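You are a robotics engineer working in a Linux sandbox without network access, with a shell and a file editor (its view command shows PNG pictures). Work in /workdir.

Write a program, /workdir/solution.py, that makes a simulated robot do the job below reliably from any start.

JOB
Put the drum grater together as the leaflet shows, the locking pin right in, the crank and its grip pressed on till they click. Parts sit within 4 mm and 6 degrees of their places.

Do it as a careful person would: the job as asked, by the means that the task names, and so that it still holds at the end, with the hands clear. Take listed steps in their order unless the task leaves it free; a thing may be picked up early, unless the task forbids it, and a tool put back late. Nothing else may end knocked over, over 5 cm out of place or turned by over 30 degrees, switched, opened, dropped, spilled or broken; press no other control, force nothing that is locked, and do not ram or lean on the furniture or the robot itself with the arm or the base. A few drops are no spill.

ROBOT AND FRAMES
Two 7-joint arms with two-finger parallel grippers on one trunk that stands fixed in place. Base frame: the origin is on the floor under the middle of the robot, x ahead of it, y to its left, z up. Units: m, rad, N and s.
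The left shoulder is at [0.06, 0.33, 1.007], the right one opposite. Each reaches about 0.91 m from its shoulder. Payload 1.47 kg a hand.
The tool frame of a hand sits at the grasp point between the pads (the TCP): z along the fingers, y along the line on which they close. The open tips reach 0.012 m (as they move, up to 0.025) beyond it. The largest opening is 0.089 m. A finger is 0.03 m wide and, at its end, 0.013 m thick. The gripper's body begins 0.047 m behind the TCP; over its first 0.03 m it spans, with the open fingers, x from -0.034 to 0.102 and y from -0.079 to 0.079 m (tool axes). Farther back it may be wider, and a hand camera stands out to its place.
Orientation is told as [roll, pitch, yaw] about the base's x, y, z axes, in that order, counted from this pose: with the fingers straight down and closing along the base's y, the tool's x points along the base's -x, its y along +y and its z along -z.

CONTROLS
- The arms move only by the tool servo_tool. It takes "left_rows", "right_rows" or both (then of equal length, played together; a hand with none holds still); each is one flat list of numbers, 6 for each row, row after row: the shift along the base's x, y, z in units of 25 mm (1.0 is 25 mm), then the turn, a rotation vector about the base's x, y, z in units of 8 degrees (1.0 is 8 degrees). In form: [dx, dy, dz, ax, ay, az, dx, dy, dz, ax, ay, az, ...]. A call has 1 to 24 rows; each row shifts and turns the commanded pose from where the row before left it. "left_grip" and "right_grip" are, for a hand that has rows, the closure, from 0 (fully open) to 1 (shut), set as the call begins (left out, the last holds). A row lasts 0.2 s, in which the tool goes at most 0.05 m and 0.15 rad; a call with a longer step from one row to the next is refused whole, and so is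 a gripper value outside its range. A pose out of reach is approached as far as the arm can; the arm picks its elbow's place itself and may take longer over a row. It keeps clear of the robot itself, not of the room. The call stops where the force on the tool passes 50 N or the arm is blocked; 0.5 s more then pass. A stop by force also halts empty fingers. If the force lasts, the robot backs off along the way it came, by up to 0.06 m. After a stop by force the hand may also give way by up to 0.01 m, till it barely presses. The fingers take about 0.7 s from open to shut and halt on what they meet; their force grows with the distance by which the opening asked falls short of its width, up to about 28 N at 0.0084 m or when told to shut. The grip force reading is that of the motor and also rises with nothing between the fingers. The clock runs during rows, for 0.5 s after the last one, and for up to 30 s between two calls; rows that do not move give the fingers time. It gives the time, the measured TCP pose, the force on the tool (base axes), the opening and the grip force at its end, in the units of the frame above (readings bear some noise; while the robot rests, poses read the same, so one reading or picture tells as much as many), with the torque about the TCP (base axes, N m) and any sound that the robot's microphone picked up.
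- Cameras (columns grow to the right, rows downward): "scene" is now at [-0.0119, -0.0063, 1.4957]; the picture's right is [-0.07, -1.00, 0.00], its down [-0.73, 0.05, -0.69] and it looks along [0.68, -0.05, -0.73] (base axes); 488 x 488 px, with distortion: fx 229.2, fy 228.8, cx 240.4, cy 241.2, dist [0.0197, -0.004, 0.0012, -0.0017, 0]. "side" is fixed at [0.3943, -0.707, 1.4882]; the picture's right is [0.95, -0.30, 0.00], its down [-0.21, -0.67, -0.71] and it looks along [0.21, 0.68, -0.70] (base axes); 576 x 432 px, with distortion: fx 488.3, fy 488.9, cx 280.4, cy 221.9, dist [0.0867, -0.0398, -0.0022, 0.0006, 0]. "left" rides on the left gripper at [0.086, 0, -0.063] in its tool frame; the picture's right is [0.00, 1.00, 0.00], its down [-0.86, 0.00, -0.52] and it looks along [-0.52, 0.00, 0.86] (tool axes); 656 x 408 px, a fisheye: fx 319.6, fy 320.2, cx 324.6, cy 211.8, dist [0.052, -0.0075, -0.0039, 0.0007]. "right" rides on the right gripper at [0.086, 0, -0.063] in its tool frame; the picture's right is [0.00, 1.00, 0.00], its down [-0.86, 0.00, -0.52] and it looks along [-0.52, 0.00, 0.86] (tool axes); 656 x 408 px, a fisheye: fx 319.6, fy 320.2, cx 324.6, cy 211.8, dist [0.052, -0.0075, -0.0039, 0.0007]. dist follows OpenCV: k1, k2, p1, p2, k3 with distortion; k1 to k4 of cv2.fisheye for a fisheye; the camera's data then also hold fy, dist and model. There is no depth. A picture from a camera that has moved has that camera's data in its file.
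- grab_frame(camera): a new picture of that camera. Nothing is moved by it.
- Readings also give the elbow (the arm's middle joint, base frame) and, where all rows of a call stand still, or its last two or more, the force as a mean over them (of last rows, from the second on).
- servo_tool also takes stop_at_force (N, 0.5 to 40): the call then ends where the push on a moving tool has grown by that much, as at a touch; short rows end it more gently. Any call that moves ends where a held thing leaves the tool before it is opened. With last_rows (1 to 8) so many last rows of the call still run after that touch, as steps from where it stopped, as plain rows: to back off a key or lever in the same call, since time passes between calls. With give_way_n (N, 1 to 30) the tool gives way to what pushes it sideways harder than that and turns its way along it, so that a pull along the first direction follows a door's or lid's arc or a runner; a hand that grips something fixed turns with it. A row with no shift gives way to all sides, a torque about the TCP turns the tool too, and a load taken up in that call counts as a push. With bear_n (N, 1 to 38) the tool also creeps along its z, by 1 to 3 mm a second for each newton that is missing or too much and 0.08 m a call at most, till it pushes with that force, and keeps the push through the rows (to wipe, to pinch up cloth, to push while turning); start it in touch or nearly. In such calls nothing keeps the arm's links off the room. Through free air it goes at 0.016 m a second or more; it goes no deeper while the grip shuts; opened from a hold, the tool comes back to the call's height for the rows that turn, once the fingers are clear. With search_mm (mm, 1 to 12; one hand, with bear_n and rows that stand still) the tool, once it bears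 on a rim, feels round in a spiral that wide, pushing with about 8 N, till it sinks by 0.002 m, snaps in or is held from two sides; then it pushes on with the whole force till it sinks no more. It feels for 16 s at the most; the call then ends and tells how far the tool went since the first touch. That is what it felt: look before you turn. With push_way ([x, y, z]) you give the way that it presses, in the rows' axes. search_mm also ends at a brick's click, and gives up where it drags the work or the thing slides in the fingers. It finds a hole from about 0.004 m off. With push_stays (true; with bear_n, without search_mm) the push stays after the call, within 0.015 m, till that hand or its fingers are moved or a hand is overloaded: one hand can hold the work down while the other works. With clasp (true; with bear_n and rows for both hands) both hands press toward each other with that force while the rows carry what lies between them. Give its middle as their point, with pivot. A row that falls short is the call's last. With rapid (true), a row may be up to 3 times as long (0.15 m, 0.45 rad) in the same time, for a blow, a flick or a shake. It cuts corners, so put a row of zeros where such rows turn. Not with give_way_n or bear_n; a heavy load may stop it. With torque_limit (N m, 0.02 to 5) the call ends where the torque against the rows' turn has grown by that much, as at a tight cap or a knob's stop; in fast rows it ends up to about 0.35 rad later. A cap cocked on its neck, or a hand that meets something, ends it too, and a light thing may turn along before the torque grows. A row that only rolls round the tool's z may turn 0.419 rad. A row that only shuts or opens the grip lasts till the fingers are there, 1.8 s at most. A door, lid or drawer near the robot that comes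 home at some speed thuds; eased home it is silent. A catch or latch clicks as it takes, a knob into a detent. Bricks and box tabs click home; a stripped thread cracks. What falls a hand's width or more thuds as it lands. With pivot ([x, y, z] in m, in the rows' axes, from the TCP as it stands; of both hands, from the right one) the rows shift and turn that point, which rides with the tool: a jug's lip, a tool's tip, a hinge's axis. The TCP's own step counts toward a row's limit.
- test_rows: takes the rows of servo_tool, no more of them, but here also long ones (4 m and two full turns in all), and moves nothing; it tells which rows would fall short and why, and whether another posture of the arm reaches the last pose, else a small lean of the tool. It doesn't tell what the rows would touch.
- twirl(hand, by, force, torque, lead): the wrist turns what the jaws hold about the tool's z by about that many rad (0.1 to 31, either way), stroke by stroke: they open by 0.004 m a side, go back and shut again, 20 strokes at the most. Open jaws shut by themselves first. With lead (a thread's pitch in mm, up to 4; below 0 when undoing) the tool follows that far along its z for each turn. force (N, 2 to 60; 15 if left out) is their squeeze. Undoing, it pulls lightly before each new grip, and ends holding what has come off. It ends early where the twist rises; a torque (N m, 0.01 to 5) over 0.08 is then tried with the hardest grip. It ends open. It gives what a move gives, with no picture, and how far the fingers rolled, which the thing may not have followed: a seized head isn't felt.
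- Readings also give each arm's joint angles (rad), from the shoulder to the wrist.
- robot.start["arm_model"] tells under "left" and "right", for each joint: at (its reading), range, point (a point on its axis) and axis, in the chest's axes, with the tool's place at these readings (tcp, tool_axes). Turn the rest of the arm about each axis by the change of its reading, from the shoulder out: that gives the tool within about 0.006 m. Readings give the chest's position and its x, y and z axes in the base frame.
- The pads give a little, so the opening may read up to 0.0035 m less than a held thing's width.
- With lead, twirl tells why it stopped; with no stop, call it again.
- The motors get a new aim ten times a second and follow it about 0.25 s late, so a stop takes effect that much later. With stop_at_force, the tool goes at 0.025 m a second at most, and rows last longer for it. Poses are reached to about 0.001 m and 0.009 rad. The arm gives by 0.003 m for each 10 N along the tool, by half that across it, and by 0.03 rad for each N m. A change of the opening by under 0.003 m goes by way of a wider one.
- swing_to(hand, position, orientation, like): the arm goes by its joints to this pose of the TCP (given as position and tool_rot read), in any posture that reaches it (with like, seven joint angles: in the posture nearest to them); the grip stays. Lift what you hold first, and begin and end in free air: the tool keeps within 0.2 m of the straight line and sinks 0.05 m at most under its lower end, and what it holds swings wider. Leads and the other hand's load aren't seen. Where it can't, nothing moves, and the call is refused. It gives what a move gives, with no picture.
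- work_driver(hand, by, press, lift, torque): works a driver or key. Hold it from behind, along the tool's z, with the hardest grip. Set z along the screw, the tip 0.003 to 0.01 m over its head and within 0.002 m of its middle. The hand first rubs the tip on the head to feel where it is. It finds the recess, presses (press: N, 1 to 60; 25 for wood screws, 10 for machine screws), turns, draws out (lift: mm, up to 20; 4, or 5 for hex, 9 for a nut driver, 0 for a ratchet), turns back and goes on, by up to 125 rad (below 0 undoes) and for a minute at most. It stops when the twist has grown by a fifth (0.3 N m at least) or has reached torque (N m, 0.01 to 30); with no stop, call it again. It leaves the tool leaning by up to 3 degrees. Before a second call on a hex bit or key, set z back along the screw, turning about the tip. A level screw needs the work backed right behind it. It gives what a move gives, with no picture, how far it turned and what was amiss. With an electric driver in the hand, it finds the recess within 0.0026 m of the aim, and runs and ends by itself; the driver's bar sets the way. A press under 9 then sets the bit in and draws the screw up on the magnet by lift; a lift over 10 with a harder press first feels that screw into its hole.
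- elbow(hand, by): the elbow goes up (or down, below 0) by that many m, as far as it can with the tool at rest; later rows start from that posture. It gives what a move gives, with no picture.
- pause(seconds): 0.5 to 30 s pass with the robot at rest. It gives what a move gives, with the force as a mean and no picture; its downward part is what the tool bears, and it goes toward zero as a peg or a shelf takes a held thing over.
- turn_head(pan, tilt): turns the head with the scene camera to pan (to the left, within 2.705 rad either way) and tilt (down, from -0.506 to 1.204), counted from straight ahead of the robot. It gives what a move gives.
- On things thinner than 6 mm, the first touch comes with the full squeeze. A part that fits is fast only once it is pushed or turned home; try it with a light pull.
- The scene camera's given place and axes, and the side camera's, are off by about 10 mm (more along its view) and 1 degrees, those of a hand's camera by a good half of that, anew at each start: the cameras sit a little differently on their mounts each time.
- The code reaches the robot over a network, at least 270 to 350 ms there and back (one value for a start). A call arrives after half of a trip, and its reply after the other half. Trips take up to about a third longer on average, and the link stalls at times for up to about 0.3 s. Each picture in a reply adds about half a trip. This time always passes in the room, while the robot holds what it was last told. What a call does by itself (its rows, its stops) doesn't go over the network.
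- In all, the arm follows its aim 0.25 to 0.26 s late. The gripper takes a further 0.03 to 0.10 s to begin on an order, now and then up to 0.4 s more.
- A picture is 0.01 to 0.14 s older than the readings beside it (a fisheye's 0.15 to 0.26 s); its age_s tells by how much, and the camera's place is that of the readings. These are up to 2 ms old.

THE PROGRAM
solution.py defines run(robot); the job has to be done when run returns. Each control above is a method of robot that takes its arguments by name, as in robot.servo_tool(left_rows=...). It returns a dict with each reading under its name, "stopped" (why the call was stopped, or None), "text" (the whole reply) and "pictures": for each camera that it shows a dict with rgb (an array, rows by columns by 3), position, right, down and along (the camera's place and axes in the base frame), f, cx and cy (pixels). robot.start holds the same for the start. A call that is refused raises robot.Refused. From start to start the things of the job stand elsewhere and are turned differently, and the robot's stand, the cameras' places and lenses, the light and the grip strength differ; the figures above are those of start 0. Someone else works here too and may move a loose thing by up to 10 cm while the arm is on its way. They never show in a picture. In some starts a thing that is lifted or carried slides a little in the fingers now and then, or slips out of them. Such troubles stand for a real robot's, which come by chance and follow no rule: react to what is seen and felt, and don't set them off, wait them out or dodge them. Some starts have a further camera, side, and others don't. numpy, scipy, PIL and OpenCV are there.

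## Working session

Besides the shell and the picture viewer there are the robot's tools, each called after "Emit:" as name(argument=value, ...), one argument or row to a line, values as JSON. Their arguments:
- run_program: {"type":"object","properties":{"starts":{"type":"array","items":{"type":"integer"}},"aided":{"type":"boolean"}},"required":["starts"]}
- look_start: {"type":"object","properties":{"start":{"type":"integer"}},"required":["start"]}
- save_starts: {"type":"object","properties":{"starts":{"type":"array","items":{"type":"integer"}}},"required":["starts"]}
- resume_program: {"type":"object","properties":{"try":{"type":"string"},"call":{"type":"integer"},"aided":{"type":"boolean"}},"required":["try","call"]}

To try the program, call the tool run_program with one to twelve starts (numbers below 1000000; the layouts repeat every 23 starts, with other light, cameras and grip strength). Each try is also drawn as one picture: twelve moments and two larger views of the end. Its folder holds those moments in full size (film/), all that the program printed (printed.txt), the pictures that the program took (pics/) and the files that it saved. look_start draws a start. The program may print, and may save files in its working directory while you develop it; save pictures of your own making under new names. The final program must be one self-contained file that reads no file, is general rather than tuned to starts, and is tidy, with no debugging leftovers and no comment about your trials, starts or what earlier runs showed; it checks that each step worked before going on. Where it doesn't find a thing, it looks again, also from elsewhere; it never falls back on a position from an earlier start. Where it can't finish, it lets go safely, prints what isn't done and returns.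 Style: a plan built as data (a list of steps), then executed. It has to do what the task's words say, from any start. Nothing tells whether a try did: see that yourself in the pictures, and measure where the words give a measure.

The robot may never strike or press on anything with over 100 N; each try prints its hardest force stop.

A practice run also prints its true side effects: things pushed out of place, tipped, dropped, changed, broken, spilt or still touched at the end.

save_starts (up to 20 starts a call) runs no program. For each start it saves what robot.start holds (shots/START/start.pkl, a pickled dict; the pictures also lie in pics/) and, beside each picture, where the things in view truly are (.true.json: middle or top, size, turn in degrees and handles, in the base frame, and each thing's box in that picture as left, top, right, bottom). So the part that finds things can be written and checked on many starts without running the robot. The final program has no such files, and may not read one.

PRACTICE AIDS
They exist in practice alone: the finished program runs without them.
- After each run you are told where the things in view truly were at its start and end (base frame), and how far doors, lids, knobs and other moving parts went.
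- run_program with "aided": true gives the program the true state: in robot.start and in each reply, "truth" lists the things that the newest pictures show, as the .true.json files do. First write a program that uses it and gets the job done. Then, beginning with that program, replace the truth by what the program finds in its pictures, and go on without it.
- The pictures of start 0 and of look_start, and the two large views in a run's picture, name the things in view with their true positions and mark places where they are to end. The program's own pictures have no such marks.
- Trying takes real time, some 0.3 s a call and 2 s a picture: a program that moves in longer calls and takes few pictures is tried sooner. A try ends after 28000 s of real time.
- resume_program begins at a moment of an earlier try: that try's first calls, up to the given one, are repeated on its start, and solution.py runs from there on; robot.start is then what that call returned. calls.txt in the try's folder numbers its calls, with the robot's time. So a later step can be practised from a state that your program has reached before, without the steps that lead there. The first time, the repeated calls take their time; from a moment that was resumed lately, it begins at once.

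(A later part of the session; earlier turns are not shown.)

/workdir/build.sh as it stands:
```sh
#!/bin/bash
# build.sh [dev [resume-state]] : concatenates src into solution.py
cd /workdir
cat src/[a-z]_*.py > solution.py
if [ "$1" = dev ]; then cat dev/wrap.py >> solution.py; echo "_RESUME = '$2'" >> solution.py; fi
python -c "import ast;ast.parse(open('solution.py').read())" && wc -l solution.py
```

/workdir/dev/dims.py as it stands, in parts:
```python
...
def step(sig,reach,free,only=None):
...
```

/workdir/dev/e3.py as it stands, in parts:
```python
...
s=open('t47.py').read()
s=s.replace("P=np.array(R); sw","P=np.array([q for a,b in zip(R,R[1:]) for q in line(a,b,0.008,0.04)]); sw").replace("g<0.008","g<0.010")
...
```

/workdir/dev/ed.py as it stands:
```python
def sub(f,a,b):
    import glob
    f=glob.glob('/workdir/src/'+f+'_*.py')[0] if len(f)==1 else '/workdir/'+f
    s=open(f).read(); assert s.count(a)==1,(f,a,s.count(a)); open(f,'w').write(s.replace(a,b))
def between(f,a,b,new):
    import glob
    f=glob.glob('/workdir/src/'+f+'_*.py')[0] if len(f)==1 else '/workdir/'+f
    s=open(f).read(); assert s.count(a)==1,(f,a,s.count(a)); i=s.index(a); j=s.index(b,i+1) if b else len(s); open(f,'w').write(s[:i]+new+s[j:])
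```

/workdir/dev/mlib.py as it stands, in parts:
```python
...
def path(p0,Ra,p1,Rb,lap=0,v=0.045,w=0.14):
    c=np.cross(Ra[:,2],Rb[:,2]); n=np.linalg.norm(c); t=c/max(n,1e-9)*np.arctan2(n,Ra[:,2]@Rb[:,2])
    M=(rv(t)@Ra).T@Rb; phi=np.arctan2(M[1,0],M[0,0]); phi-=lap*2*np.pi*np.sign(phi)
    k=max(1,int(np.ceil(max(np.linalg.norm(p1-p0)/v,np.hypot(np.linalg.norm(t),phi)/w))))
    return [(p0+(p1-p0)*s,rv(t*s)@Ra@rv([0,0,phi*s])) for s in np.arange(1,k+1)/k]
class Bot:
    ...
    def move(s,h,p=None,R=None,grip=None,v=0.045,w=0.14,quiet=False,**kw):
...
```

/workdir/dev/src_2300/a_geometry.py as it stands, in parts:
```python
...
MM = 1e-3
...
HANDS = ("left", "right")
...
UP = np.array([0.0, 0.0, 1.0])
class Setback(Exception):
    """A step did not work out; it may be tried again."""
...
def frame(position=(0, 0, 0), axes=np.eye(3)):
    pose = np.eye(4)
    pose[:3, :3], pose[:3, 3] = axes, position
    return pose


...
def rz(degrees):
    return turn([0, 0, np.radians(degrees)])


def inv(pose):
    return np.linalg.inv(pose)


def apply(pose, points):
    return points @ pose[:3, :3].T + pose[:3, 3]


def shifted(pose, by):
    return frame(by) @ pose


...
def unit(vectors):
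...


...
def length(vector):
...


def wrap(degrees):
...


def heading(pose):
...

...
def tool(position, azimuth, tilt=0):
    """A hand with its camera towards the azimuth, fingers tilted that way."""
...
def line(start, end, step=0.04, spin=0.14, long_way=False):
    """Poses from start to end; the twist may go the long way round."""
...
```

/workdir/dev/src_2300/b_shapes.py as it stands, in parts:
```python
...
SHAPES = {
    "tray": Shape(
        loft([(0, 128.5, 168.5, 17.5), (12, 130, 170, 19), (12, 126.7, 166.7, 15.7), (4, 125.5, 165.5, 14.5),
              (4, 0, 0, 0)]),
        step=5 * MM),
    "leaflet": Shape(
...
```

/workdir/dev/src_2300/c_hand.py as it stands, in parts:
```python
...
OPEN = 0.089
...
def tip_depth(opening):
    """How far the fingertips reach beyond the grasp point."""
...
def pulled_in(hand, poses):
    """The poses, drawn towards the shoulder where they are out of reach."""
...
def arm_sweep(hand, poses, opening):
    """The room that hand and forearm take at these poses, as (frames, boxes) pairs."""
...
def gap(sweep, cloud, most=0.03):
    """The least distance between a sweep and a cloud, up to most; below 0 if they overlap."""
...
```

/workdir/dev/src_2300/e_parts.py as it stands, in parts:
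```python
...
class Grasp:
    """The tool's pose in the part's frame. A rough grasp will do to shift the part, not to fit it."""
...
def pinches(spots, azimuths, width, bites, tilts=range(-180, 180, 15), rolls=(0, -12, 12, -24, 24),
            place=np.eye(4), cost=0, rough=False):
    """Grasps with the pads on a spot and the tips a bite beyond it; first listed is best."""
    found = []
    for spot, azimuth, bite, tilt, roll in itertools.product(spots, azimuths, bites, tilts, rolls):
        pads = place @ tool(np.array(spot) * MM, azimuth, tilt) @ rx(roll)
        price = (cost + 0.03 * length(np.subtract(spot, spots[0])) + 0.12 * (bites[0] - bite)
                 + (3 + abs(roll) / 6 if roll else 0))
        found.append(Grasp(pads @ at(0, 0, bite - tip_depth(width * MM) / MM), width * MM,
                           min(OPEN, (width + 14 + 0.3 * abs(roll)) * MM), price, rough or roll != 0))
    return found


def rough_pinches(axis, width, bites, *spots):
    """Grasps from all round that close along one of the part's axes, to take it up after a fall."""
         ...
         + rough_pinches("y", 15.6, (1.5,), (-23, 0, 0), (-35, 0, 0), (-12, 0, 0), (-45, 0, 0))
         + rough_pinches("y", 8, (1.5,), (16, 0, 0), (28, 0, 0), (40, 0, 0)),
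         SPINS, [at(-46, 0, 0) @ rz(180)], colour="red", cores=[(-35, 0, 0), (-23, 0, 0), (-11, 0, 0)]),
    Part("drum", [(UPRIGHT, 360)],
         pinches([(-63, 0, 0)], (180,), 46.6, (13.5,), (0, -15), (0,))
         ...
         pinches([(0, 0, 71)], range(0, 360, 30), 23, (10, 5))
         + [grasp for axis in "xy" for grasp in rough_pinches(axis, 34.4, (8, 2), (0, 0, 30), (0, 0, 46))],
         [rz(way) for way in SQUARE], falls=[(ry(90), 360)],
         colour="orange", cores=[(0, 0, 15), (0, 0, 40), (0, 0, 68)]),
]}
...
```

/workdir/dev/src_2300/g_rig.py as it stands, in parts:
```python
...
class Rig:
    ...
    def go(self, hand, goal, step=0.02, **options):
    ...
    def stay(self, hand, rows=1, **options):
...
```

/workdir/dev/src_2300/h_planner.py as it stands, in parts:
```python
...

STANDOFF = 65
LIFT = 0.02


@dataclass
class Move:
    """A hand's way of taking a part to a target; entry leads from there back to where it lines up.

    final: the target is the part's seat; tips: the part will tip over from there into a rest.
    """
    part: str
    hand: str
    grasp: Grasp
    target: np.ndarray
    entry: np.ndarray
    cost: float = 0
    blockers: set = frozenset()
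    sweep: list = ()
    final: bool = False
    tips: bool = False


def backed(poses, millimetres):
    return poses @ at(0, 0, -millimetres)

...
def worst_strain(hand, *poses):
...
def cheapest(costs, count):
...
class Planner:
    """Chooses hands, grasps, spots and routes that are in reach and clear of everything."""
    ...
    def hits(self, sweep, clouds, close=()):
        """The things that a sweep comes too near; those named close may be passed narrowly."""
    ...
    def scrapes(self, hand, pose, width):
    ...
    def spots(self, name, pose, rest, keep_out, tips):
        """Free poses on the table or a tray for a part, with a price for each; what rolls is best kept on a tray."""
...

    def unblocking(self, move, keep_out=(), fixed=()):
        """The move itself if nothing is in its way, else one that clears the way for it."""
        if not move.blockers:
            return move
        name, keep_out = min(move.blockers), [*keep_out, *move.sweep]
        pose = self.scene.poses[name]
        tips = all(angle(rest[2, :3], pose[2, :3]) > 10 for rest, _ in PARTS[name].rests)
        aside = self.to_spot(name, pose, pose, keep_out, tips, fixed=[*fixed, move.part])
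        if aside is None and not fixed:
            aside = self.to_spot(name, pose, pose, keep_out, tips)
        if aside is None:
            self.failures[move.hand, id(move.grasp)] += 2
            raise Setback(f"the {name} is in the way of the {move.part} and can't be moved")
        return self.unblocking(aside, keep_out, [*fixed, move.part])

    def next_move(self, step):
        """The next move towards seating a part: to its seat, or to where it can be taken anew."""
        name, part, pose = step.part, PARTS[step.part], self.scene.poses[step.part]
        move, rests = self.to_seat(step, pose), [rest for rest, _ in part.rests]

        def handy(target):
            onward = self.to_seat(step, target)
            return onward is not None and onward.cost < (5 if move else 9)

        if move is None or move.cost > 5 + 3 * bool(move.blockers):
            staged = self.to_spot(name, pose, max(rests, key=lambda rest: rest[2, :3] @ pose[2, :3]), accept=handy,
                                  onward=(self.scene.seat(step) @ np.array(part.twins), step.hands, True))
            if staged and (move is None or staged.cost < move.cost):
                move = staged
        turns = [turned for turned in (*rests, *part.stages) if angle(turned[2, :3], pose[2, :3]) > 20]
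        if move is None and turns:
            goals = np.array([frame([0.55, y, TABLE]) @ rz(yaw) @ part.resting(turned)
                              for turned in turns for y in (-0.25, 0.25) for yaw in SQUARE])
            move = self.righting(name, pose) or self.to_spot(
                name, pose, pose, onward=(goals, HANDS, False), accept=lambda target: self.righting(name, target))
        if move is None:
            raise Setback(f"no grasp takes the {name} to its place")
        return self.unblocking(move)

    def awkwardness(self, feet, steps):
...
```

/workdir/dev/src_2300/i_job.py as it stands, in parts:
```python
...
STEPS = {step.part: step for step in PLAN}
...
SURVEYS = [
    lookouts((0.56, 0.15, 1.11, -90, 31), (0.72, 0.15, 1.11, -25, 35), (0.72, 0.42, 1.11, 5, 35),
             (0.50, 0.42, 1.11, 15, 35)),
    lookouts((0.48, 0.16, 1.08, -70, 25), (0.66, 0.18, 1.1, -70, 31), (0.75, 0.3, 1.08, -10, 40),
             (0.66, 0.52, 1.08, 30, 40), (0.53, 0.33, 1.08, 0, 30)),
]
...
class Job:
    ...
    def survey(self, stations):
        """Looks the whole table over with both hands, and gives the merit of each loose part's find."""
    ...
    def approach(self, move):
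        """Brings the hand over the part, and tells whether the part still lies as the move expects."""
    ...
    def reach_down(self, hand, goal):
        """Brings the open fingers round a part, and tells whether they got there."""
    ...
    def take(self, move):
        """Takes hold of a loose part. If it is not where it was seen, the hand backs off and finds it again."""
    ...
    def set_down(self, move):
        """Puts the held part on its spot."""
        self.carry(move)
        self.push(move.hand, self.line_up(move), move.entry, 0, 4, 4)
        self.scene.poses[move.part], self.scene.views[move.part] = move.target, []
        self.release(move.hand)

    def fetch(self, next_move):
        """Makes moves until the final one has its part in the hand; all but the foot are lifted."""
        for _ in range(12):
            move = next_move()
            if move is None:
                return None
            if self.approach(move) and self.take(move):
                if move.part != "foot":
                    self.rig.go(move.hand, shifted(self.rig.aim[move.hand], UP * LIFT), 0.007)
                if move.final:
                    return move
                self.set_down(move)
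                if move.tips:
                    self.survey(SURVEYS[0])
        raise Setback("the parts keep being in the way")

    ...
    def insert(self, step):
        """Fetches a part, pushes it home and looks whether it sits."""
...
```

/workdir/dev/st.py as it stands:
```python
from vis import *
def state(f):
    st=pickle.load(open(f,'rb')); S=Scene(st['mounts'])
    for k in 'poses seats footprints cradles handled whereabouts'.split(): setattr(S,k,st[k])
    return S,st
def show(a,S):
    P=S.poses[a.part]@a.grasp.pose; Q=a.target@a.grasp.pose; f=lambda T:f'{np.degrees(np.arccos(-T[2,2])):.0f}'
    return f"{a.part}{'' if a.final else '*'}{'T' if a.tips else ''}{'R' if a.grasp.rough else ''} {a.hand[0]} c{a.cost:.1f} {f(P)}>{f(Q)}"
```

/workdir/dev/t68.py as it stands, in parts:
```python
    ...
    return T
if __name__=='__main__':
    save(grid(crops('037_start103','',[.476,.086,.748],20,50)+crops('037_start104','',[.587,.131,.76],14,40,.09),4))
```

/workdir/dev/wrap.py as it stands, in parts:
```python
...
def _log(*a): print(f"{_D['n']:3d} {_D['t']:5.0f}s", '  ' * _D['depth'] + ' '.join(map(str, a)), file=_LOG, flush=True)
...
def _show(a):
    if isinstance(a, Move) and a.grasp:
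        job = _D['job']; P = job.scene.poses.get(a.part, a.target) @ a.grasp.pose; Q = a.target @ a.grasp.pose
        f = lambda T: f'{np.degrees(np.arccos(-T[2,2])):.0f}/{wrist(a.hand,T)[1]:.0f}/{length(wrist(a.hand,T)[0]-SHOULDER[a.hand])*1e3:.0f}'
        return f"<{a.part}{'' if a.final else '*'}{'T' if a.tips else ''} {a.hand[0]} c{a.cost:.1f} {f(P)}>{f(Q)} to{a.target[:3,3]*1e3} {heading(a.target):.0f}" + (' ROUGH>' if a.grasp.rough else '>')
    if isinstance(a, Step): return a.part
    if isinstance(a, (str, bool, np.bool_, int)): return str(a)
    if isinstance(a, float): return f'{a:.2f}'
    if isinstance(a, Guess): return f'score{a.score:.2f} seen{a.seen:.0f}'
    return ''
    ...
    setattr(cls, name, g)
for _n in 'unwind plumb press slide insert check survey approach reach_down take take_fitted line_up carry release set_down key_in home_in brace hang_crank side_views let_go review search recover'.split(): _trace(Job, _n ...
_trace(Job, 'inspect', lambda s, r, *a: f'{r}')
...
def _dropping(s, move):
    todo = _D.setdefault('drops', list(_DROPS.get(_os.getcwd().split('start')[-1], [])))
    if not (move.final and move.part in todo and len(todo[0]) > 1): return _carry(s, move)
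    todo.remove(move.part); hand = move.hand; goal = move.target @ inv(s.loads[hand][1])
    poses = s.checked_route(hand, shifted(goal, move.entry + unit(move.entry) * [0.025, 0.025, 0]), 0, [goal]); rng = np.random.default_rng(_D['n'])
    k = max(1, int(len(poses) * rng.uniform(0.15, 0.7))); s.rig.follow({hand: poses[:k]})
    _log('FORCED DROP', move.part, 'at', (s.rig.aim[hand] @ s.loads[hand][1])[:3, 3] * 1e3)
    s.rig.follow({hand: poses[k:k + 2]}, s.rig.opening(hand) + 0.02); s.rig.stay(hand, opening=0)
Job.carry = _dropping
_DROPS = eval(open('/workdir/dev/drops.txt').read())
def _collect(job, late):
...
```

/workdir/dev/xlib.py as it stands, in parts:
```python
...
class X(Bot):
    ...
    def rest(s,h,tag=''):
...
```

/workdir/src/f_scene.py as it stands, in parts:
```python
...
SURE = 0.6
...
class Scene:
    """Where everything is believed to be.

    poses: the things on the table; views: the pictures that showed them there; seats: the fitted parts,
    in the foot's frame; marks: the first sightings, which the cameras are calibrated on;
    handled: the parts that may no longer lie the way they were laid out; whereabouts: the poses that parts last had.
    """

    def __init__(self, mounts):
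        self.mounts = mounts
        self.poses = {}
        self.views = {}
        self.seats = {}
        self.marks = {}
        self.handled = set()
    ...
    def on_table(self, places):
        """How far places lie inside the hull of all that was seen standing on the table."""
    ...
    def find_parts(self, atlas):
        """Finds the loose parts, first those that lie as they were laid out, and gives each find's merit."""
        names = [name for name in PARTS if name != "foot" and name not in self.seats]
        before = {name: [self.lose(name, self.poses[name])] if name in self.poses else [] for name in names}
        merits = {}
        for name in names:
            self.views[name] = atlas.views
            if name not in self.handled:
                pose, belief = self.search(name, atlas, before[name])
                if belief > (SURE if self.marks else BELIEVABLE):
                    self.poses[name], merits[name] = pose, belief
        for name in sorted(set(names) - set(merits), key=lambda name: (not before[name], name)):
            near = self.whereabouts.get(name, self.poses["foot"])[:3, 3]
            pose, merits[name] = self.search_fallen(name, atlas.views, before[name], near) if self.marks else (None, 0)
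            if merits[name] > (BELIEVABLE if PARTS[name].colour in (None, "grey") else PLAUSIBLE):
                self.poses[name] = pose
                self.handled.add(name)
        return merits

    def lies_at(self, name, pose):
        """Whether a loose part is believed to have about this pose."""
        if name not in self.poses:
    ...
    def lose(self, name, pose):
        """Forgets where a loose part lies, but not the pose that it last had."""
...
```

```bash
cd /workdir; python - <<'E'
import sys; sys.path.insert(0,'dev')
from ed import *
sub('h','''STANDOFF = 65
LIFT = 0.02
''','''STANDOFF = 65
LIFT = 0.02
SHOVE = 0.06
FINGERTIPS = np.array([tool(UP * abs(tilt) * 0.25 * MM, azimuth, tilt) @ frame(-UP * tip_depth(0))
                       for azimuth in SQUARE for tilt in (0, 25, -25)])
''')
sub('h','''    final: the target is the part's seat; tips: the part will tip over from there into a rest.
''','''    final: the target is the part's seat; tips: the part will tip over from there into a rest;
    shove: the part is not taken up, but pushed there with the shut fingers.
''')
sub('h','''    tips: bool = False


def backed''','''    tips: bool = False
    shove: bool = False


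def backed''')
sub('h','''    def unblocking(self, move, keep_out=(), fixed=()):''','''    def pushes(self, name):
        """The pushes that give a part more room, as (price, fingertips' start, way)."""
        scene, cloud = self.scene, apply(self.scene.poses[name], SHAPES[name].cloud)
        others, middle = cKDTree(np.vstack([*scene.clouds(skip=[name]).values()])), cloud.mean(0)
        for azimuth in range(0, 360, 15):
            axes = frame(middle) @ rz(azimuth)
            way, local = axes[:3, 0] * SHOVE, apply(inv(axes), cloud)
            room = [np.minimum(others.query(cloud + way * share)[0], 0.03).mean() for share in (0, 0.15, 0.4, 1)]
            inside = scene.on_table([middle[:2], (middle + way)[:2]])
            if min(room) < room[0] - MM or inside[1] < min(inside[0], 0.05):
                continue
            for aside, back, share in itertools.product(np.array([0, 7, -7, 14, -14]) * MM, (0.02, 0.03), (0.2, 0.6)):
                band = local[np.abs(local[:, 1] - aside) < 0.01]
                if len(band):
                    start = [band[:, 0].min() - back, aside, band[:, 2].min() + share * np.ptp(band[:, 2])]
                    yield 300 * (room[0] - room[-1]) + 100 * abs(aside) + 50 * back + share, axes @ frame(start), way

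    def shoving(self, *names):
        """The move that pushes one of these parts, which no grasp suits, further into the open."""
        options = [(price + cost, name, hand, start, way)
                   for name in names for price, tips, way in self.pushes(name) for hand in HANDS
                   for start, cost in zip(tips @ FINGERTIPS, worst_strain(
                       hand, backed(tips @ FINGERTIPS, STANDOFF), tips @ FINGERTIPS, shifted(tips @ FINGERTIPS, way)))]
        for cost, name, hand, start, way in sorted(options, key=lambda option: option[0])[:3000]:
            pose, down = self.scene.poses[name], [backed(start, back) for back in (40, 20, 0)]
            sweep = arm_sweep(hand, [backed(start, STANDOFF)], OPEN) + arm_sweep(hand, down, 0)
            if cost == np.inf or self.scrapes(hand, start, 0) or gap(sweep, apply(pose, SHAPES[name].cloud)) < 2 * MM:
                continue
            along = [shifted(start, way * share) for share in (0.33, 0.67, 1)]
            clouds = self.scene.clouds(skip=[name])
            if not self.hits(sweep + arm_sweep(hand, [*along, backed(along[-1], 40)], 0), clouds, close=clouds):
                return Move(name, hand, Grasp(inv(pose) @ start, 0, OPEN), shifted(pose, way), -way, cost, shove=True)
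        raise Setback(f"the {names[0]} can be neither taken nor pushed free")

    def unblocking(self, move, keep_out=(), fixed=()):''')
sub('h','''            raise Setback(f"the {name} is in the way of the {move.part} and can't be moved")
''','''            return self.shoving(name, *{move.part} - {"foot"})
''')
sub('h','''        if move is None:
            raise Setback(f"no grasp takes the {name} to its place")
        return self.unblocking(move)
''','''        return self.unblocking(move) if move else self.shoving(name)
''')
sub('i','''            if self.approach(move) and self.take(move):
''','''            if not self.approach(move):
                continue
            if move.shove:
                self.shove(move)
            elif self.take(move):
''')
sub('i','''    def fetch(self, next_move):''','''    def shove(self, move):
        """Pushes a loose part along the table with the shut fingers, and looks where everything is then."""
        rig, scene, hand = self.rig, self.scene, move.hand
        rig.stay(hand, opening=0)
        if self.reach_down(hand, scene.poses[move.part] @ move.grasp.pose):
            rig.go(hand, shifted(rig.aim[hand], -move.entry), 0.005, stop_at_force=6)
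            rig.go(hand, shifted(rig.aim[hand], unit(move.entry) * 6 * MM), 0.003)
        rig.go(hand, pulled_in(hand, backed(rig.aim[hand], STANDOFF)), 0.01)
        scene.handled.add(move.part)
        self.survey(SURVEYS[0])

    def fetch(self, next_move):''')
E
cat > dev/t71.py <<'E'
from st import *
C=[('037_start104','state_104_icolumn.pkl'),('037_start103','state_164_ipin.pkl')]
for run,f in C:
    S,st=state(f'/workdir/runs/{run}/{f}'); n=st['step']; PL=Planner(S); t0=time.time()
    print(n,S.poses[n][:3,3]*1e3,heading(S.poses[n]),'foot',S.poses['foot'][:3,3]*1e3,heading(S.poses['foot']))
    for _ in range(5):
        m=PL.next_move(STEPS[n]); T=S.poses[m.part]@m.grasp.pose
        print(show(m,S),'SHOVE'*m.shove,T[:3,3]*1e3,T[:3,0],T[:3,2],m.entry*1e3,m.target[:3,3]*1e3,f'{time.time()-t0:.0f}s',flush=True)
        if m.final or m.tips: break
        S.poses[m.part]=m.target
E
cd dev; OMP_NUM_THREADS=1 python t71.py; sort -n /tmp/b0 /tmp/b1
```

```text
column [544.9 107.9 759. ] 91.35077795869763 foot [ 569.9 -100.4  740. ] -99.00939029026483
column* l c0.2 0>0 SHOVE [560.1 156.2 784.9] [ 0.7 -0.7  0. ] [-0. -0. -1.] [-42.4  42.4  -0. ] [587.4  65.5 759. ] 2s
column*R r c10.1 0>0  [600.9  72.  780.3] [0.9 0.4 0. ] [-0.  0. -1.] [ 0.  0. 25.] [ 722.1 -310.4  759. ] 8s
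pusher* r c2.3 0>0  [ 590.5 -444.9  828.5] [1.  0.1 0. ] [ 0. -0. -1.] [ 0.  0. 25.] [495.  75. 740.] 14s
column r c5.8 45>45  [ 668.7 -388.5  772.6] [0.4 0.6 0.7] [ 0.4  0.6 -0.7] [-0. -0. 44.] [ 566.2 -124.1  756. ] 15s
pin [477.2  88.5 747.8] 5.072465395189693 foot [500.2 -22.4 740. ] -81.1567811604753
pin* l c0.5 25>25 SHOVE [415.1  82.9 770.1] [-0.2  0.9 -0.4] [ 0.1 -0.4 -0.9] [-58.  -15.5  -0. ] [535.2 104.1 747.8] 4s
pin* l c0.8 25>25 SHOVE [594.  106.3 770.1] [-0.  -0.9  0.4] [-0.  -0.4 -0.9] [60. -0. -0.] [475.2 104.1 747.8] 9s
0 71 tub 5 0.67 d1 up[ 0.  -0.1  1. ] 61s 
1 71 housing 97 0.75 d1 up[ 0.   1.  -0.1] 30s 
2 71 pin 105 0.72 d1 up[ 0.2 -0.   1. ] 26s 
3 71 drum 90 0.70 d1 up[0. 0. 1.] 13s 
4 71 crank 90 0.76 d1 up[ 0.  1. -0.] 18s 
5 71 grip 90 0.44 d1 up[-0. -0.  1.] 31s 
6 71 hopper 86 0.78 d1 up[-0.   1.   0.1] 43s 
7 71 pusher 0 0.77 d1 up[ 0. -0.  1.] 13s 
8 72 pin 90 0.66 d1 up[ 0. -0.  1.] 23s 
9 72 drum 90 0.72 d1 up[0. 0. 1.] 12s 
10 72 crank 11 0.73 d1 up[1.  0.  0.2] 15s 
11 72 grip 117 0.67 d1 up[-0.5 -0.   0.9] 28s 
12 72 hopper 0 0.76 d1 up[0. 0. 1.] 14s 
13 72 pusher 90 0.71 d0 up[-1.  0.  0.] 9s 
14 73 tub 20 0.69 d1 up[0.3 0.2 0.9] 62s 
15 73 column 0 0.73 d1 up[ 0. -0.  1.] 7s 
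16 73 housing 90 0.74 d1 up[ 1. -0.  0.] 31s 
17 73 pin 117 0.51 d20 up[-0. -0.  1.] 25s WRONG [507.6   8.8 747.8]
18 73 drum 90 0.76 d1 up[0. 0. 1.] 11s 
19 73 crank 11 0.60 d1 up[ 1.  -0.   0.2] 42s 
20 73 grip 90 0.72 d1 up[-0. -0.  1.] 11s 
21 73 hopper 0 0.75 d0 up[ 0. -0.  1.] 16s 
22 73 pusher 89 0.74 d2 up[-1. -0.  0.] 28s 
23 74 pin 83 0.75 d2 up[-0.1  0.   1. ] 21s 
24 74 drum 90 0.70 d1 up[0. 0. 1.] 9s 
25 74 crank 128 0.69 d2 up[-0.6 -0.8 -0.1] 45s 
26 74 grip 90 0.76 d1 up[ 0.1 -0.   1. ] 9s 
27 74 hopper 0 0.71 d0 up[ 0. -0.  1.] 13s 
28 74 pusher 90 0.70 d1 up[-1.  0. -0.] 29s 
29 75 tub 5 0.67 d1 up[-0.   0.1  1. ] 63s 
30 75 column 83 0.77 d1 up[-1.  -0.   0.1] 38s 
31 75 housing 82 0.69 d1 up[-1.   0.1  0.1] 70s 
32 75 pin 107 0.70 d2 up[ 0.3 -0.   1. ] 25s 
33 75 drum 90 0.71 d1 up[ 0. -0.  1.] 13s 
34 75 crank 7 0.71 d1 up[ 1.  -0.  -0.1] 56s 
36 75 pusher 90 0.73 d2 up[-1. -0.  0.] 13s 
37 76 tub 77 0.66 d1 up[-1.   0.1  0.2] 64s 
38 76 column 90 0.80 d1 up[-0.  1.  0.] 13s 
40 76 drum 84 0.74 d0 up[0.1 0.  1. ] 41s 
41 76 grip 90 0.76 d2 up[-0.  0.  1.] 10s 
42 76 hopper 86 0.78 d1 up[-0.   1.   0.1] 50s Traceback (most recent call last):
  File "/workdir/dev/t71.py", line 7, in <module>
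    m=PL.next_move(STEPS[n]); T=S.poses[m.part]@m.grasp.pose
  File "/workdir/src/h_planner.py", line 251, in next_move
    return self.unblocking(move) if move else self.shoving(name)
                                              ~~~~~~~~~~~~^^^^^^
  File "/workdir/src/h_planner.py", line 214, in shoving
    raise Setback(f"the {names[0]} can be neither taken nor pushed free")
vis.Setback: the pin can be neither taken nor pushed free
```

```bash
cd /workdir; python - <<'E'
import sys; sys.path.insert(0,'dev')
from ed import *
sub('h','''            for aside, back, share in itertools.product(np.array([0, 7, -7, 14, -14]) * MM, (0.02, 0.03), (0.2, 0.6)):
                band = local[np.abs(local[:, 1] - aside) < 0.01]
                if len(band):
                    start = [band[:, 0].min() - back, aside, band[:, 2].min() + share * np.ptp(band[:, 2])]
                    yield 300 * (room[0] - room[-1]) + 100 * abs(aside) + 50 * back + share, axes @ frame(start), way
''','''            asides = np.linspace(local[:, 1].min() - 6 * MM, local[:, 1].max() + 6 * MM, 9)
            for aside, back, share in itertools.product(asides, (0.019, 0.027), (0.2, 0.6)):
                band = local[np.abs(local[:, 1] - aside) < 0.012]
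                if len(band):
                    start = [band[:, 0].min() - back, aside, band[:, 2].min() + share * np.ptp(band[:, 2])]
                    yield 400 * (room[0] - room[-1]) + 40 * abs(aside) + 50 * back + share, axes @ frame(start), way
''')
sub('h',"[:3000]","[:20000]")
E
cd dev; OMP_NUM_THREADS=1 python t71.py
```

```text
column [544.9 107.9 759. ] 91.35077795869763 foot [ 569.9 -100.4  740. ] -99.00939029026483
column* l c-0.5 0>0 SHOVE [560.2 155.9 784.9] [ 0.7 -0.7  0. ] [-0. -0. -1.] [-42.4  42.4  -0. ] [587.4  65.5 759. ] 2s
column*R r c10.1 0>0  [600.9  72.  780.3] [0.9 0.4 0. ] [-0.  0. -1.] [ 0.  0. 25.] [ 722.1 -310.4  759. ] 7s
pusher* r c2.3 0>0  [ 590.5 -444.9  828.5] [1.  0.1 0. ] [ 0. -0. -1.] [ 0.  0. 25.] [495.  75. 740.] 11s
column r c5.8 45>45  [ 668.7 -388.5  772.6] [0.4 0.6 0.7] [ 0.4  0.6 -0.7] [-0. -0. 44.] [ 566.2 -124.1  756. ] 11s
pin [477.2  88.5 747.8] 5.072465395189693 foot [500.2 -22.4 740. ] -81.1567811604753
pin* l c-0.3 0>0 SHOVE [417.   79.5 766. ] [-0.3  1.  -0. ] [ 0.  0. -1.] [-58.  -15.5  -0. ] [535.2 104.1 747.8] 2s
pin* l c-1.0 0>0 SHOVE [593.  102.1 766. ] [0. 1. 0.] [ 0. -0. -1.] [60. -0. -0.] [475.2 104.1 747.8] 5sTraceback (most recent call last):
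  File "/workdir/dev/t71.py", line 7, in <module>
    m=PL.next_move(STEPS[n]); T=S.poses[m.part]@m.grasp.pose
  File "/workdir/src/h_planner.py", line 252, in next_move
    return self.unblocking(move) if move else self.shoving(name)
                                              ~~~~~~~~~~~~^^^^^^
  File "/workdir/src/h_planner.py", line 215, in shoving
    raise Setback(f"the {names[0]} can be neither taken nor pushed free")
vis.Setback: the pin can be neither taken nor pushed free
```

```bash
cd /workdir/dev; cat > t72.py <<'E'
from st import *
def draw(S,f,extra=()):
    im=np.full((900,1200,3),255,np.uint8); px=lambda p:(int(600-(p[1]-0.0)*1500),int(850-(p[0]-0.33)*1500))
    for n,c in S.clouds().items():
        col=tuple(int(v) for v in np.random.default_rng(len(n)*7+ord(n[0])).integers(0,200,3))
        for p in c: cv2.circle(im,px(p),1,col,-1)
        cv2.putText(im,n,px(c.mean(0)),0,0.5,(0,0,0))
    h=cv2.convexHull(np.vstack(S.footprints).astype(np.float32))[:,0]
    cv2.polylines(im,[np.array([px(p) for p in h])],True,(0,0,255),1)
    for a,b in extra: cv2.arrowedLine(im,px(a),px(b),(255,0,0),2)
    cv2.imwrite(f,im)
if __name__=='__main__':
    S,st=state('/workdir/runs/037_start103/state_164_ipin.pkl'); PL=Planner(S)
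    P=sorted(PL.pushes('pin'),key=lambda o:o[0]); 
    seen={}
    for p,t,w in P: seen.setdefault(round(np.degrees(np.arctan2(w[1],w[0]))),round(p,1))
    print(seen)
    draw(S,'/tmp/top.png')
E
OMP_NUM_THREADS=1 python t72.py
```

```text
{15: np.float64(-0.9), 90: np.float64(0.5), 75: np.float64(0.6)}
```

View /tmp/top.png

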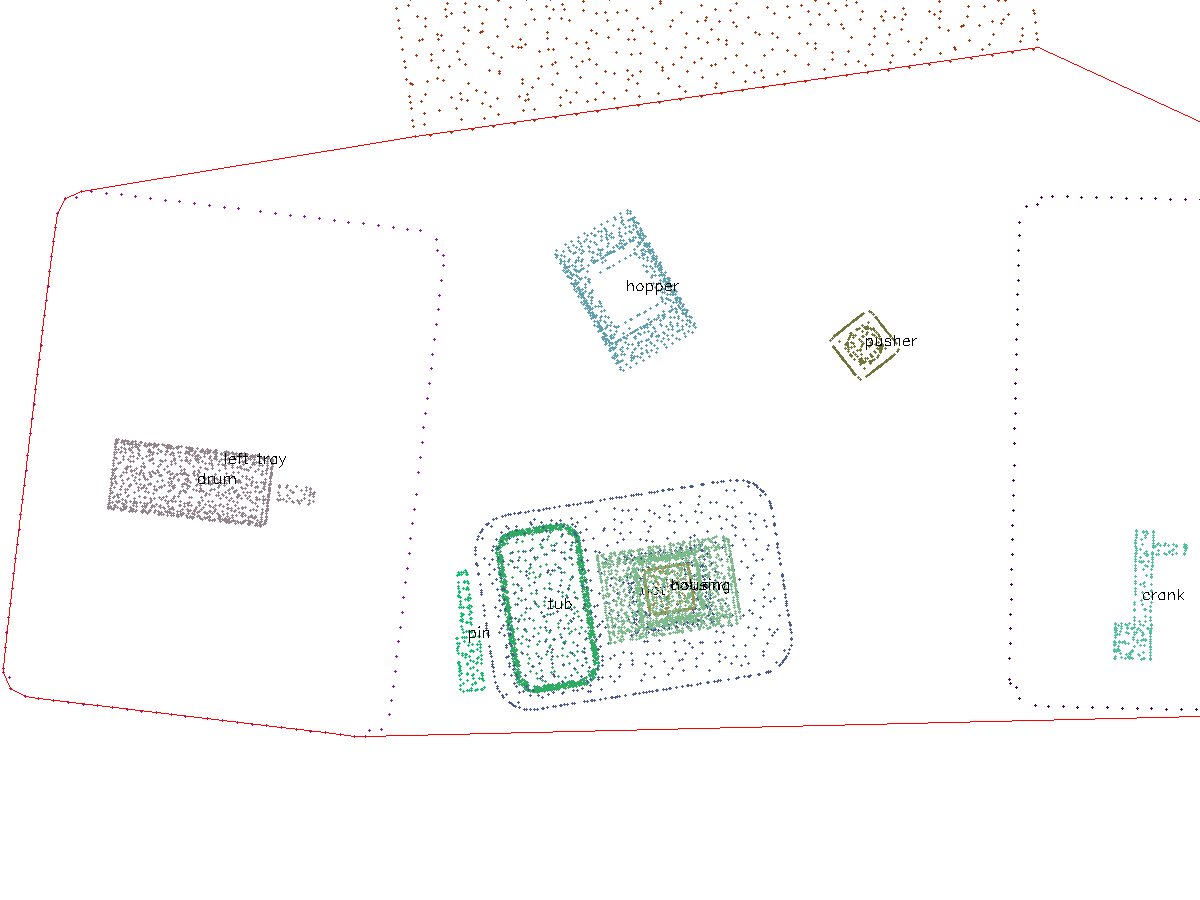

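```bash
cd /workdir; python - <<'E'
import sys; sys.path.insert(0,'dev')
from ed import *
between('h','''    def pushes(self, name):''','''    def unblocking(''','''    def pushes(self, name):
        """The pushes that give a part more room, as (price, fingertips' start, way)."""
        scene, cloud = self.scene, apply(self.scene.poses[name], SHAPES[name].cloud)
        others, middle = cKDTree(np.vstack([*scene.clouds(skip=[name]).values()])), cloud.mean(0)
        for azimuth, far in itertools.product(range(0, 360, 15), (0.04, 0.08, 0.13)):
            axes = frame(middle) @ rz(azimuth)
            way, local = axes[:3, 0] * far, apply(inv(axes), cloud)
            room = [np.minimum(others.query(cloud + by)[0], 0.03).mean() for by in np.linspace(0 * way, way, 9)]
            inside = scene.on_table([middle[:2], (middle + way)[:2]])
            if min(room) < room[0] - 2 * MM or inside[1] < min(inside[0], 0.05):
                continue
            asides = np.linspace(local[:, 1].min() - 6 * MM, local[:, 1].max() + 6 * MM, 7)
            for aside, back, share in itertools.product(asides, (0.019, 0.027), (0.2, 0.6)):
                band = local[np.abs(local[:, 1] - aside) < 0.012]
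                if len(band):
                    start = [band[:, 0].min() - back, aside, band[:, 2].min() + share * np.ptp(band[:, 2])]
                    price = 400 * (room[0] - room[-1]) + 10 * far + 40 * abs(aside) + 50 * back + share
                    yield price, axes @ frame(start), way

    def shoving(self, *names):
        """The move that pushes one of these parts, which no grasp suits, further into the open."""
        scene, options = self.scene, []
        for name, hand in itertools.product(names, HANDS):
            for price, tips, way in self.pushes(name):
                starts = tips @ FINGERTIPS
                costs = price + worst_strain(hand, backed(starts, STANDOFF), starts, shifted(starts, way))
                options += [(costs[i], name, hand, starts[i], way) for i in cheapest(costs, len(costs))]
        for cost, name, hand, start, way in sorted(options, key=lambda option: option[0])[:8000]:
            pose, end = scene.poses[name], shifted(start, way)
            sweep = (arm_sweep(hand, [backed(start, STANDOFF)], OPEN)
                     + arm_sweep(hand, [backed(start, back) for back in (40, 20, 0)], 0))
            if self.scrapes(hand, start, 0) or gap(sweep, apply(pose, SHAPES[name].cloud)) < 2 * MM:
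                continue
            clouds = scene.clouds(skip=[name])
            if not self.hits(sweep + arm_sweep(hand, [*line(start, end, 0.02), backed(end, 40)], 0), clouds, clouds):
                return Move(name, hand, Grasp(inv(pose) @ start, 0, OPEN), shifted(pose, way), -way, cost, shove=True)
        raise Setback(f"the {names[0]} can be neither taken nor pushed free")

''')
sub('h',"SHOVE = 0.06\n","")
E
cd dev; OMP_NUM_THREADS=1 python t71.py
```

```text
column [544.9 107.9 759. ] 91.35077795869763 foot [ 569.9 -100.4  740. ] -99.00939029026483
column* l c-1.4 0>0 SHOVE [570.6 158.8 784.9] [ 0.5 -0.9  0. ] [-0. -0. -1.] [-40.   69.3  -0. ] [584.9  38.6 759. ] 8s
column*R r c9.1 0>0  [598.5  45.1 774.3] [0.9 0.4 0. ] [-0.  0. -1.] [ 0.  0. 25.] [ 722.1 -310.4  759. ] 13s
pusher* r c2.3 0>0  [ 590.5 -444.9  828.5] [1.  0.1 0. ] [ 0. -0. -1.] [ 0.  0. 25.] [495.  75. 740.] 17s
column r c5.8 45>45  [ 668.7 -388.5  772.6] [0.4 0.6 0.7] [ 0.4  0.6 -0.7] [-0. -0. 44.] [ 566.2 -124.1  756. ] 17s
pin [477.2  88.5 747.8] 5.072465395189693 foot [500.2 -22.4 740. ] -81.1567811604753
pin* l c-0.0 0>0 SHOVE [415.9  77.  766. ] [-0.5  0.9 -0. ] [ 0.  0. -1.] [-34.6 -20.   -0. ] [511.9 108.5 747.8] 4s
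pin* l c0.3 0>0 SHOVE [569.7 106.5 766. ] [ 1. -0.  0.] [-0. -0. -1.] [40. -0. -0.] [471.9 108.5 747.8] 6s
pin*R l c5.3 15>15  [421.4 104.1 769.1] [1.  0.1 0.3] [ 0.3  0.  -1. ] [ 0.  0. 25.] [470.  200.  751.8] 7s
pin l c2.0 18>18  [453.6 228.4 772.8] [-0.5  0.8 -0.3] [ 0.2 -0.3 -1. ] [-71.1 -11.1   0. ] [489.  -48.4 835.5] 7s
```

```bash
cd /workdir; python - <<'E'
import sys; sys.path.insert(0,'dev')
from ed import *
sub('h',"itertools.product(range(0, 360, 15), (0.04, 0.08, 0.13))","itertools.product(range(0, 360, 10), (0.04, 0.08, 0.13))")
sub('f',"""        before = {name: [self.lose(name, self.poses[name])] if name in self.poses else [] for name in names}
""","""        before = {name: [self.poses.pop(name)] if name in self.poses else [] for name in names}
""")
sub('f',"""                    self.poses[name], merits[name] = pose, belief
""","""                    self.poses[name], self.whereabouts[name], merits[name] = pose, pose, belief
""")
sub('f',"""                self.handled.add(name)
        return merits
""","""                self.handled.add(name)
            if merits[name] > SURE:
                self.whereabouts[name] = pose
        return merits
""")
sub('f',"""    handled: the parts that may no longer lie the way they were laid out; whereabouts: the poses that parts last had.
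""","""    handled: the parts that may no longer lie the way they were laid out; whereabouts: the poses they surely had last.
""")
sub('i',"""        self.scene.poses[move.part], self.scene.views[move.part] = move.target, []
""","""        self.scene.poses[move.part] = self.scene.whereabouts[move.part] = move.target
        self.scene.views[move.part] = []
""")
sub('dev/wrap.py',"for _n in 'unwind plumb","for _n in 'shove unwind plumb")
sub('dev/wrap.py',"""    todo.remove(move.part); hand""","""    todo.remove(move.part); _D['shove'] = move.part if 'shove' in todo else None; hand""")
sub('dev/wrap.py',"""_DROPS = eval(""","""_next = Planner.next_move
def _nm(s, step):
    if _D.get('shove') == step.part:
        _D['shove'] = None
        try: return s.shoving(step.part)
        except Setback as e: _log('NO FORCED SHOVE', e)
    return _next(s, step)
Planner.next_move = _nm
_DROPS = eval(""")
sub('dev/wrap.py',"""(' ROUGH>' if a.grasp.rough else '>')""","""(f' SHOVE {-a.entry*1e3}>' if a.shove else ' ROUGH>' if a.grasp.rough else '>')""")
E
cd dev; OMP_NUM_THREADS=1 python t71.py; cd ..; echo "{'103': ['pin'], '104': ['column'], '108': ['pin','crank','shove'], '109': ['column', 'drum', 'shove'], '110': ['housing','pusher','shove']}" > dev/drops.txt; ./build.sh dev
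```

```text
column [544.9 107.9 759. ] 91.35077795869763 foot [ 569.9 -100.4  740. ] -99.00939029026483
column* l c-1.4 0>0 SHOVE [570.6 158.8 784.9] [ 0.5 -0.9  0. ] [-0. -0. -1.] [-40.   69.3  -0. ] [584.9  38.6 759. ] 10s
column*R r c9.1 0>0  [598.5  45.1 774.3] [0.9 0.4 0. ] [-0.  0. -1.] [ 0.  0. 25.] [ 722.1 -310.4  759. ] 14s
pusher* r c2.3 0>0  [ 590.5 -444.9  828.5] [1.  0.1 0. ] [ 0. -0. -1.] [ 0.  0. 25.] [495.  75. 740.] 18s
column r c5.8 45>45  [ 668.7 -388.5  772.6] [0.4 0.6 0.7] [ 0.4  0.6 -0.7] [-0. -0. 44.] [ 566.2 -124.1  756. ] 19s
pin [477.2  88.5 747.8] 5.072465395189693 foot [500.2 -22.4 740. ] -81.1567811604753
pin* l c-0.2 0>0 SHOVE [415.1  83.6 766. ] [-0.3  0.9 -0. ] [ 0.  0. -1.] [-37.6 -13.7  -0. ] [514.8 102.2 747.8] 7s
pin* l c0.2 0>0 SHOVE [572.7 100.2 766. ] [0. 1. 0.] [ 0. -0. -1.] [40. -0. -0.] [474.8 102.2 747.8] 11s
2460 solution.py
Traceback (most recent call last):
  File "/workdir/dev/t71.py", line 7, in <module>
    m=PL.next_move(STEPS[n]); T=S.poses[m.part]@m.grasp.pose
  File "/workdir/src/h_planner.py", line 254, in next_move
    return self.unblocking(move) if move else self.shoving(name)
                                              ~~~~~~~~~~~~^^^^^^
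  File "/workdir/src/h_planner.py", line 217, in shoving
    raise Setback(f"the {names[0]} can be neither taken nor pushed free")
vis.Setback: the pin can be neither taken nor pushed free
```

```bash
cd /workdir/dev; cat > t73.py <<'E'
from st import *
S,st=state('/workdir/runs/037_start103/state_164_ipin.pkl'); PL=Planner(S); name='pin'
scene=S; cloud=apply(S.poses[name],SHAPES[name].cloud)
others, middle = cKDTree(np.vstack([*scene.clouds(skip=[name]).values()])), cloud.mean(0)
for azimuth, far in itertools.product(range(0, 50, 10), (0.04, 0.08, 0.13)):
    axes = frame(middle) @ rz(azimuth); way=axes[:3, 0] * far
    print(azimuth,far,1e3*np.array([np.minimum(others.query(cloud + by)[0], 0.03).mean() for by in np.linspace(0 * way, way, 9)]), 1e3*np.array([others.query(cloud + by)[0].min() for by in np.linspace(0 * way, way, 9)]))
E
OMP_NUM_THREADS=1 python t73.py
```

```text
0 0.04 [14.  13.1 12.5 11.7 11.2 10.6 10.2 10.  10. ] [6.4 5.1 4.6 4.5 3.6 3.2 2.6 2.  1. ]
0 0.08 [14.  12.5 11.2 10.2 10.  10.6 12.  13.6 15.5] [6.4 4.6 3.6 2.6 1.  1.1 0.8 0.6 1. ]
0 0.13 [14.  11.5 10.1 10.5 12.7 15.7 19.8 24.2 26.8] [ 6.4  4.3  1.6  1.3  0.7  1.4  1.5  5.5 18.7]
10 0.04 [14.  14.  14.1 14.2 14.5 14.8 15.1 15.6 16.3] [6.4 6.  6.3 6.9 6.8 7.2 6.9 7.1 7.2]
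10 0.08 [14.  14.1 14.5 15.1 16.3 17.4 18.2 18.4 18. ] [ 6.4  6.3  6.8  6.9  7.2  7.6  8.1  9.4 10.1]
10 0.13 [14.  14.2 15.4 17.3 18.3 17.9 16.8 14.5 11.1] [ 6.4  7.   7.2  7.4  8.7 10.2  6.2  2.7  1.8]
20 0.04 [14.  14.8 15.8 16.7 17.8 18.9 20.  20.7 20.9] [ 6.4  6.8  8.   9.3 10.2 11.4 11.9 13.  14.1]
20 0.08 [14.  15.8 17.8 20.  20.9 20.1 18.  15.2 12.2] [ 6.4  8.  10.2 11.9 14.1 12.3  7.9  3.8  1.9]
20 0.13 [14.  17.  20.4 20.3 16.7 11.8  9.  10.6 15.1] [ 6.4  9.7 12.5 12.5  6.8  1.4  1.4  3.5  1.9]
30 0.04 [14.  15.6 17.4 19.2 21.  22.2 22.5 22.  20.8] [ 6.4  7.7  9.7 11.7 13.5 15.5 16.4 13.3 10.3]
30 0.08 [14.  17.4 21.  22.5 20.8 16.9 12.1  9.3  9.3] [ 6.4  9.7 13.5 16.4 10.3  4.3  1.4  0.9  2.9]
30 0.13 [14.  19.7 22.3 17.4 10.4  9.5 15.  23.4 28.5] [ 6.4 12.3 15.2  5.2  0.6  2.5  2.2  8.8 18.1]
40 0.04 [14.  16.4 19.  21.5 23.1 23.4 22.5 20.4 17.7] [ 6.4  8.4 11.4 14.  16.8 16.1 12.2  9.3  5.8]
40 0.08 [14.  19.  23.1 22.5 17.7 11.9  8.9 10.3 14.9] [ 6.4 11.4 16.8 12.2  5.8  2.1  0.4  2.6  1.3]
40 0.13 [14.  22.  21.5 12.5  9.1 15.6 25.5 29.5 28.3] [ 6.4 14.6 10.5  2.3  2.8  2.4 12.  23.5 17.9]
```

```bash
cd /workdir; python - <<'E'
import sys; sys.path.insert(0,'dev')
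from ed import *
sub('e',"""         + rough_pinches("y", 8, (1.5,), (16, 0, 0), (28, 0, 0), (40, 0, 0)),
""","""         + rough_pinches("y", 8, (1.5,), (16, 0, 0), (28, 0, 0), (40, 0, 0))
         + rough_pinches("x", 82, (5.5,), (0, 0, 0), (0, 7, 0), (0, -7, 0)),
""")
sub('e',"""rough_pinches(axis, 34.4, (8, 2), (0, 0, 30), (0, 0, 46))],
""","""rough_pinches(axis, 34.4, (8, 2), (0, 0, 30), (0, 0, 46))]
         + rough_pinches("z", 82, (8,), (0, 0, 41)),
""")
sub('e',"""        price = (cost + 0.03 * length(np.subtract(spot, spots[0])) + 0.12 * (bites[0] - bite)
""","""        price = (cost + 0.03 * length(np.subtract(spot, spots[0])) + 0.12 * (bites[0] - bite) + 6 * (width > 75)
""")
E
cd dev; OMP_NUM_THREADS=1 python t71.py
```

```text
column [544.9 107.9 759. ] 91.35077795869763 foot [ 569.9 -100.4  740. ] -99.00939029026483
column* l c-1.4 0>0 SHOVE [570.6 158.8 784.9] [ 0.5 -0.9  0. ] [-0. -0. -1.] [-40.   69.3  -0. ] [584.9  38.6 759. ] 14s
column*R r c9.1 0>0  [598.5  45.1 774.3] [0.9 0.4 0. ] [-0.  0. -1.] [ 0.  0. 25.] [ 722.1 -310.4  759. ] 21s
pusher* r c2.3 0>0  [ 590.5 -444.9  828.5] [1.  0.1 0. ] [ 0. -0. -1.] [ 0.  0. 25.] [495.  75. 740.] 26s
column r c5.8 45>45  [ 668.7 -388.5  772.6] [0.4 0.6 0.7] [ 0.4  0.6 -0.7] [-0. -0. 44.] [ 566.2 -124.1  756. ] 26s
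pin [477.2  88.5 747.8] 5.072465395189693 foot [500.2 -22.4 740. ] -81.1567811604753
pin* l c-0.2 0>0 SHOVE [415.1  83.6 766. ] [-0.3  0.9 -0. ] [ 0.  0. -1.] [-37.6 -13.7  -0. ] [514.8 102.2 747.8] 8s
pin* l c0.2 0>0 SHOVE [572.7 100.2 766. ] [0. 1. 0.] [ 0. -0. -1.] [40. -0. -0.] [474.8 102.2 747.8] 12s
pin*R l c10.9 0>0  [474.8 102.2 755.6] [-0.1  1.  -0. ] [-0. -0. -1.] [ 0.  0. 25.] [470.  200.  751.8] 15s
pin l c1.3 18>18  [441.6 183.6 772.8] [-0.8 -0.5 -0.3] [ 0.3  0.2 -1. ] [-71.1 -11.1   0. ] [489.  -48.4 835.5] 16s
```

```bash
cd /workdir; python - <<'E'
import sys; sys.path.insert(0,'dev')
from ed import *
sub('e',"""rough_pinches("x", 82, (5.5,), (0, 0, 0), (0, 7, 0), (0, -7, 0)),""","""rough_pinches("x", 82, (5.5,), *itertools.product([0], (0, 5, -5, 10, -10), [0])),""")
E
cd dev; OMP_NUM_THREADS=1 python t71.py | tail -4; cd ..; ./build.sh dev
```

```text
pin* l c-0.2 0>0 SHOVE [415.1  83.6 766. ] [-0.3  0.9 -0. ] [ 0.  0. -1.] [-37.6 -13.7  -0. ] [514.8 102.2 747.8] 8s
pin* l c0.2 0>0 SHOVE [572.7 100.2 766. ] [0. 1. 0.] [ 0. -0. -1.] [40. -0. -0.] [474.8 102.2 747.8] 14s
pin*R l c10.9 0>0  [474.8 102.2 755.6] [-0.1  1.  -0. ] [-0. -0. -1.] [ 0.  0. 25.] [470.  200.  751.8] 17s
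pin l c1.3 18>18  [441.6 183.6 772.8] [-0.8 -0.5 -0.3] [ 0.3  0.2 -1. ] [-71.1 -11.1   0. ] [489.  -48.4 835.5] 17s
2462 solution.py
```

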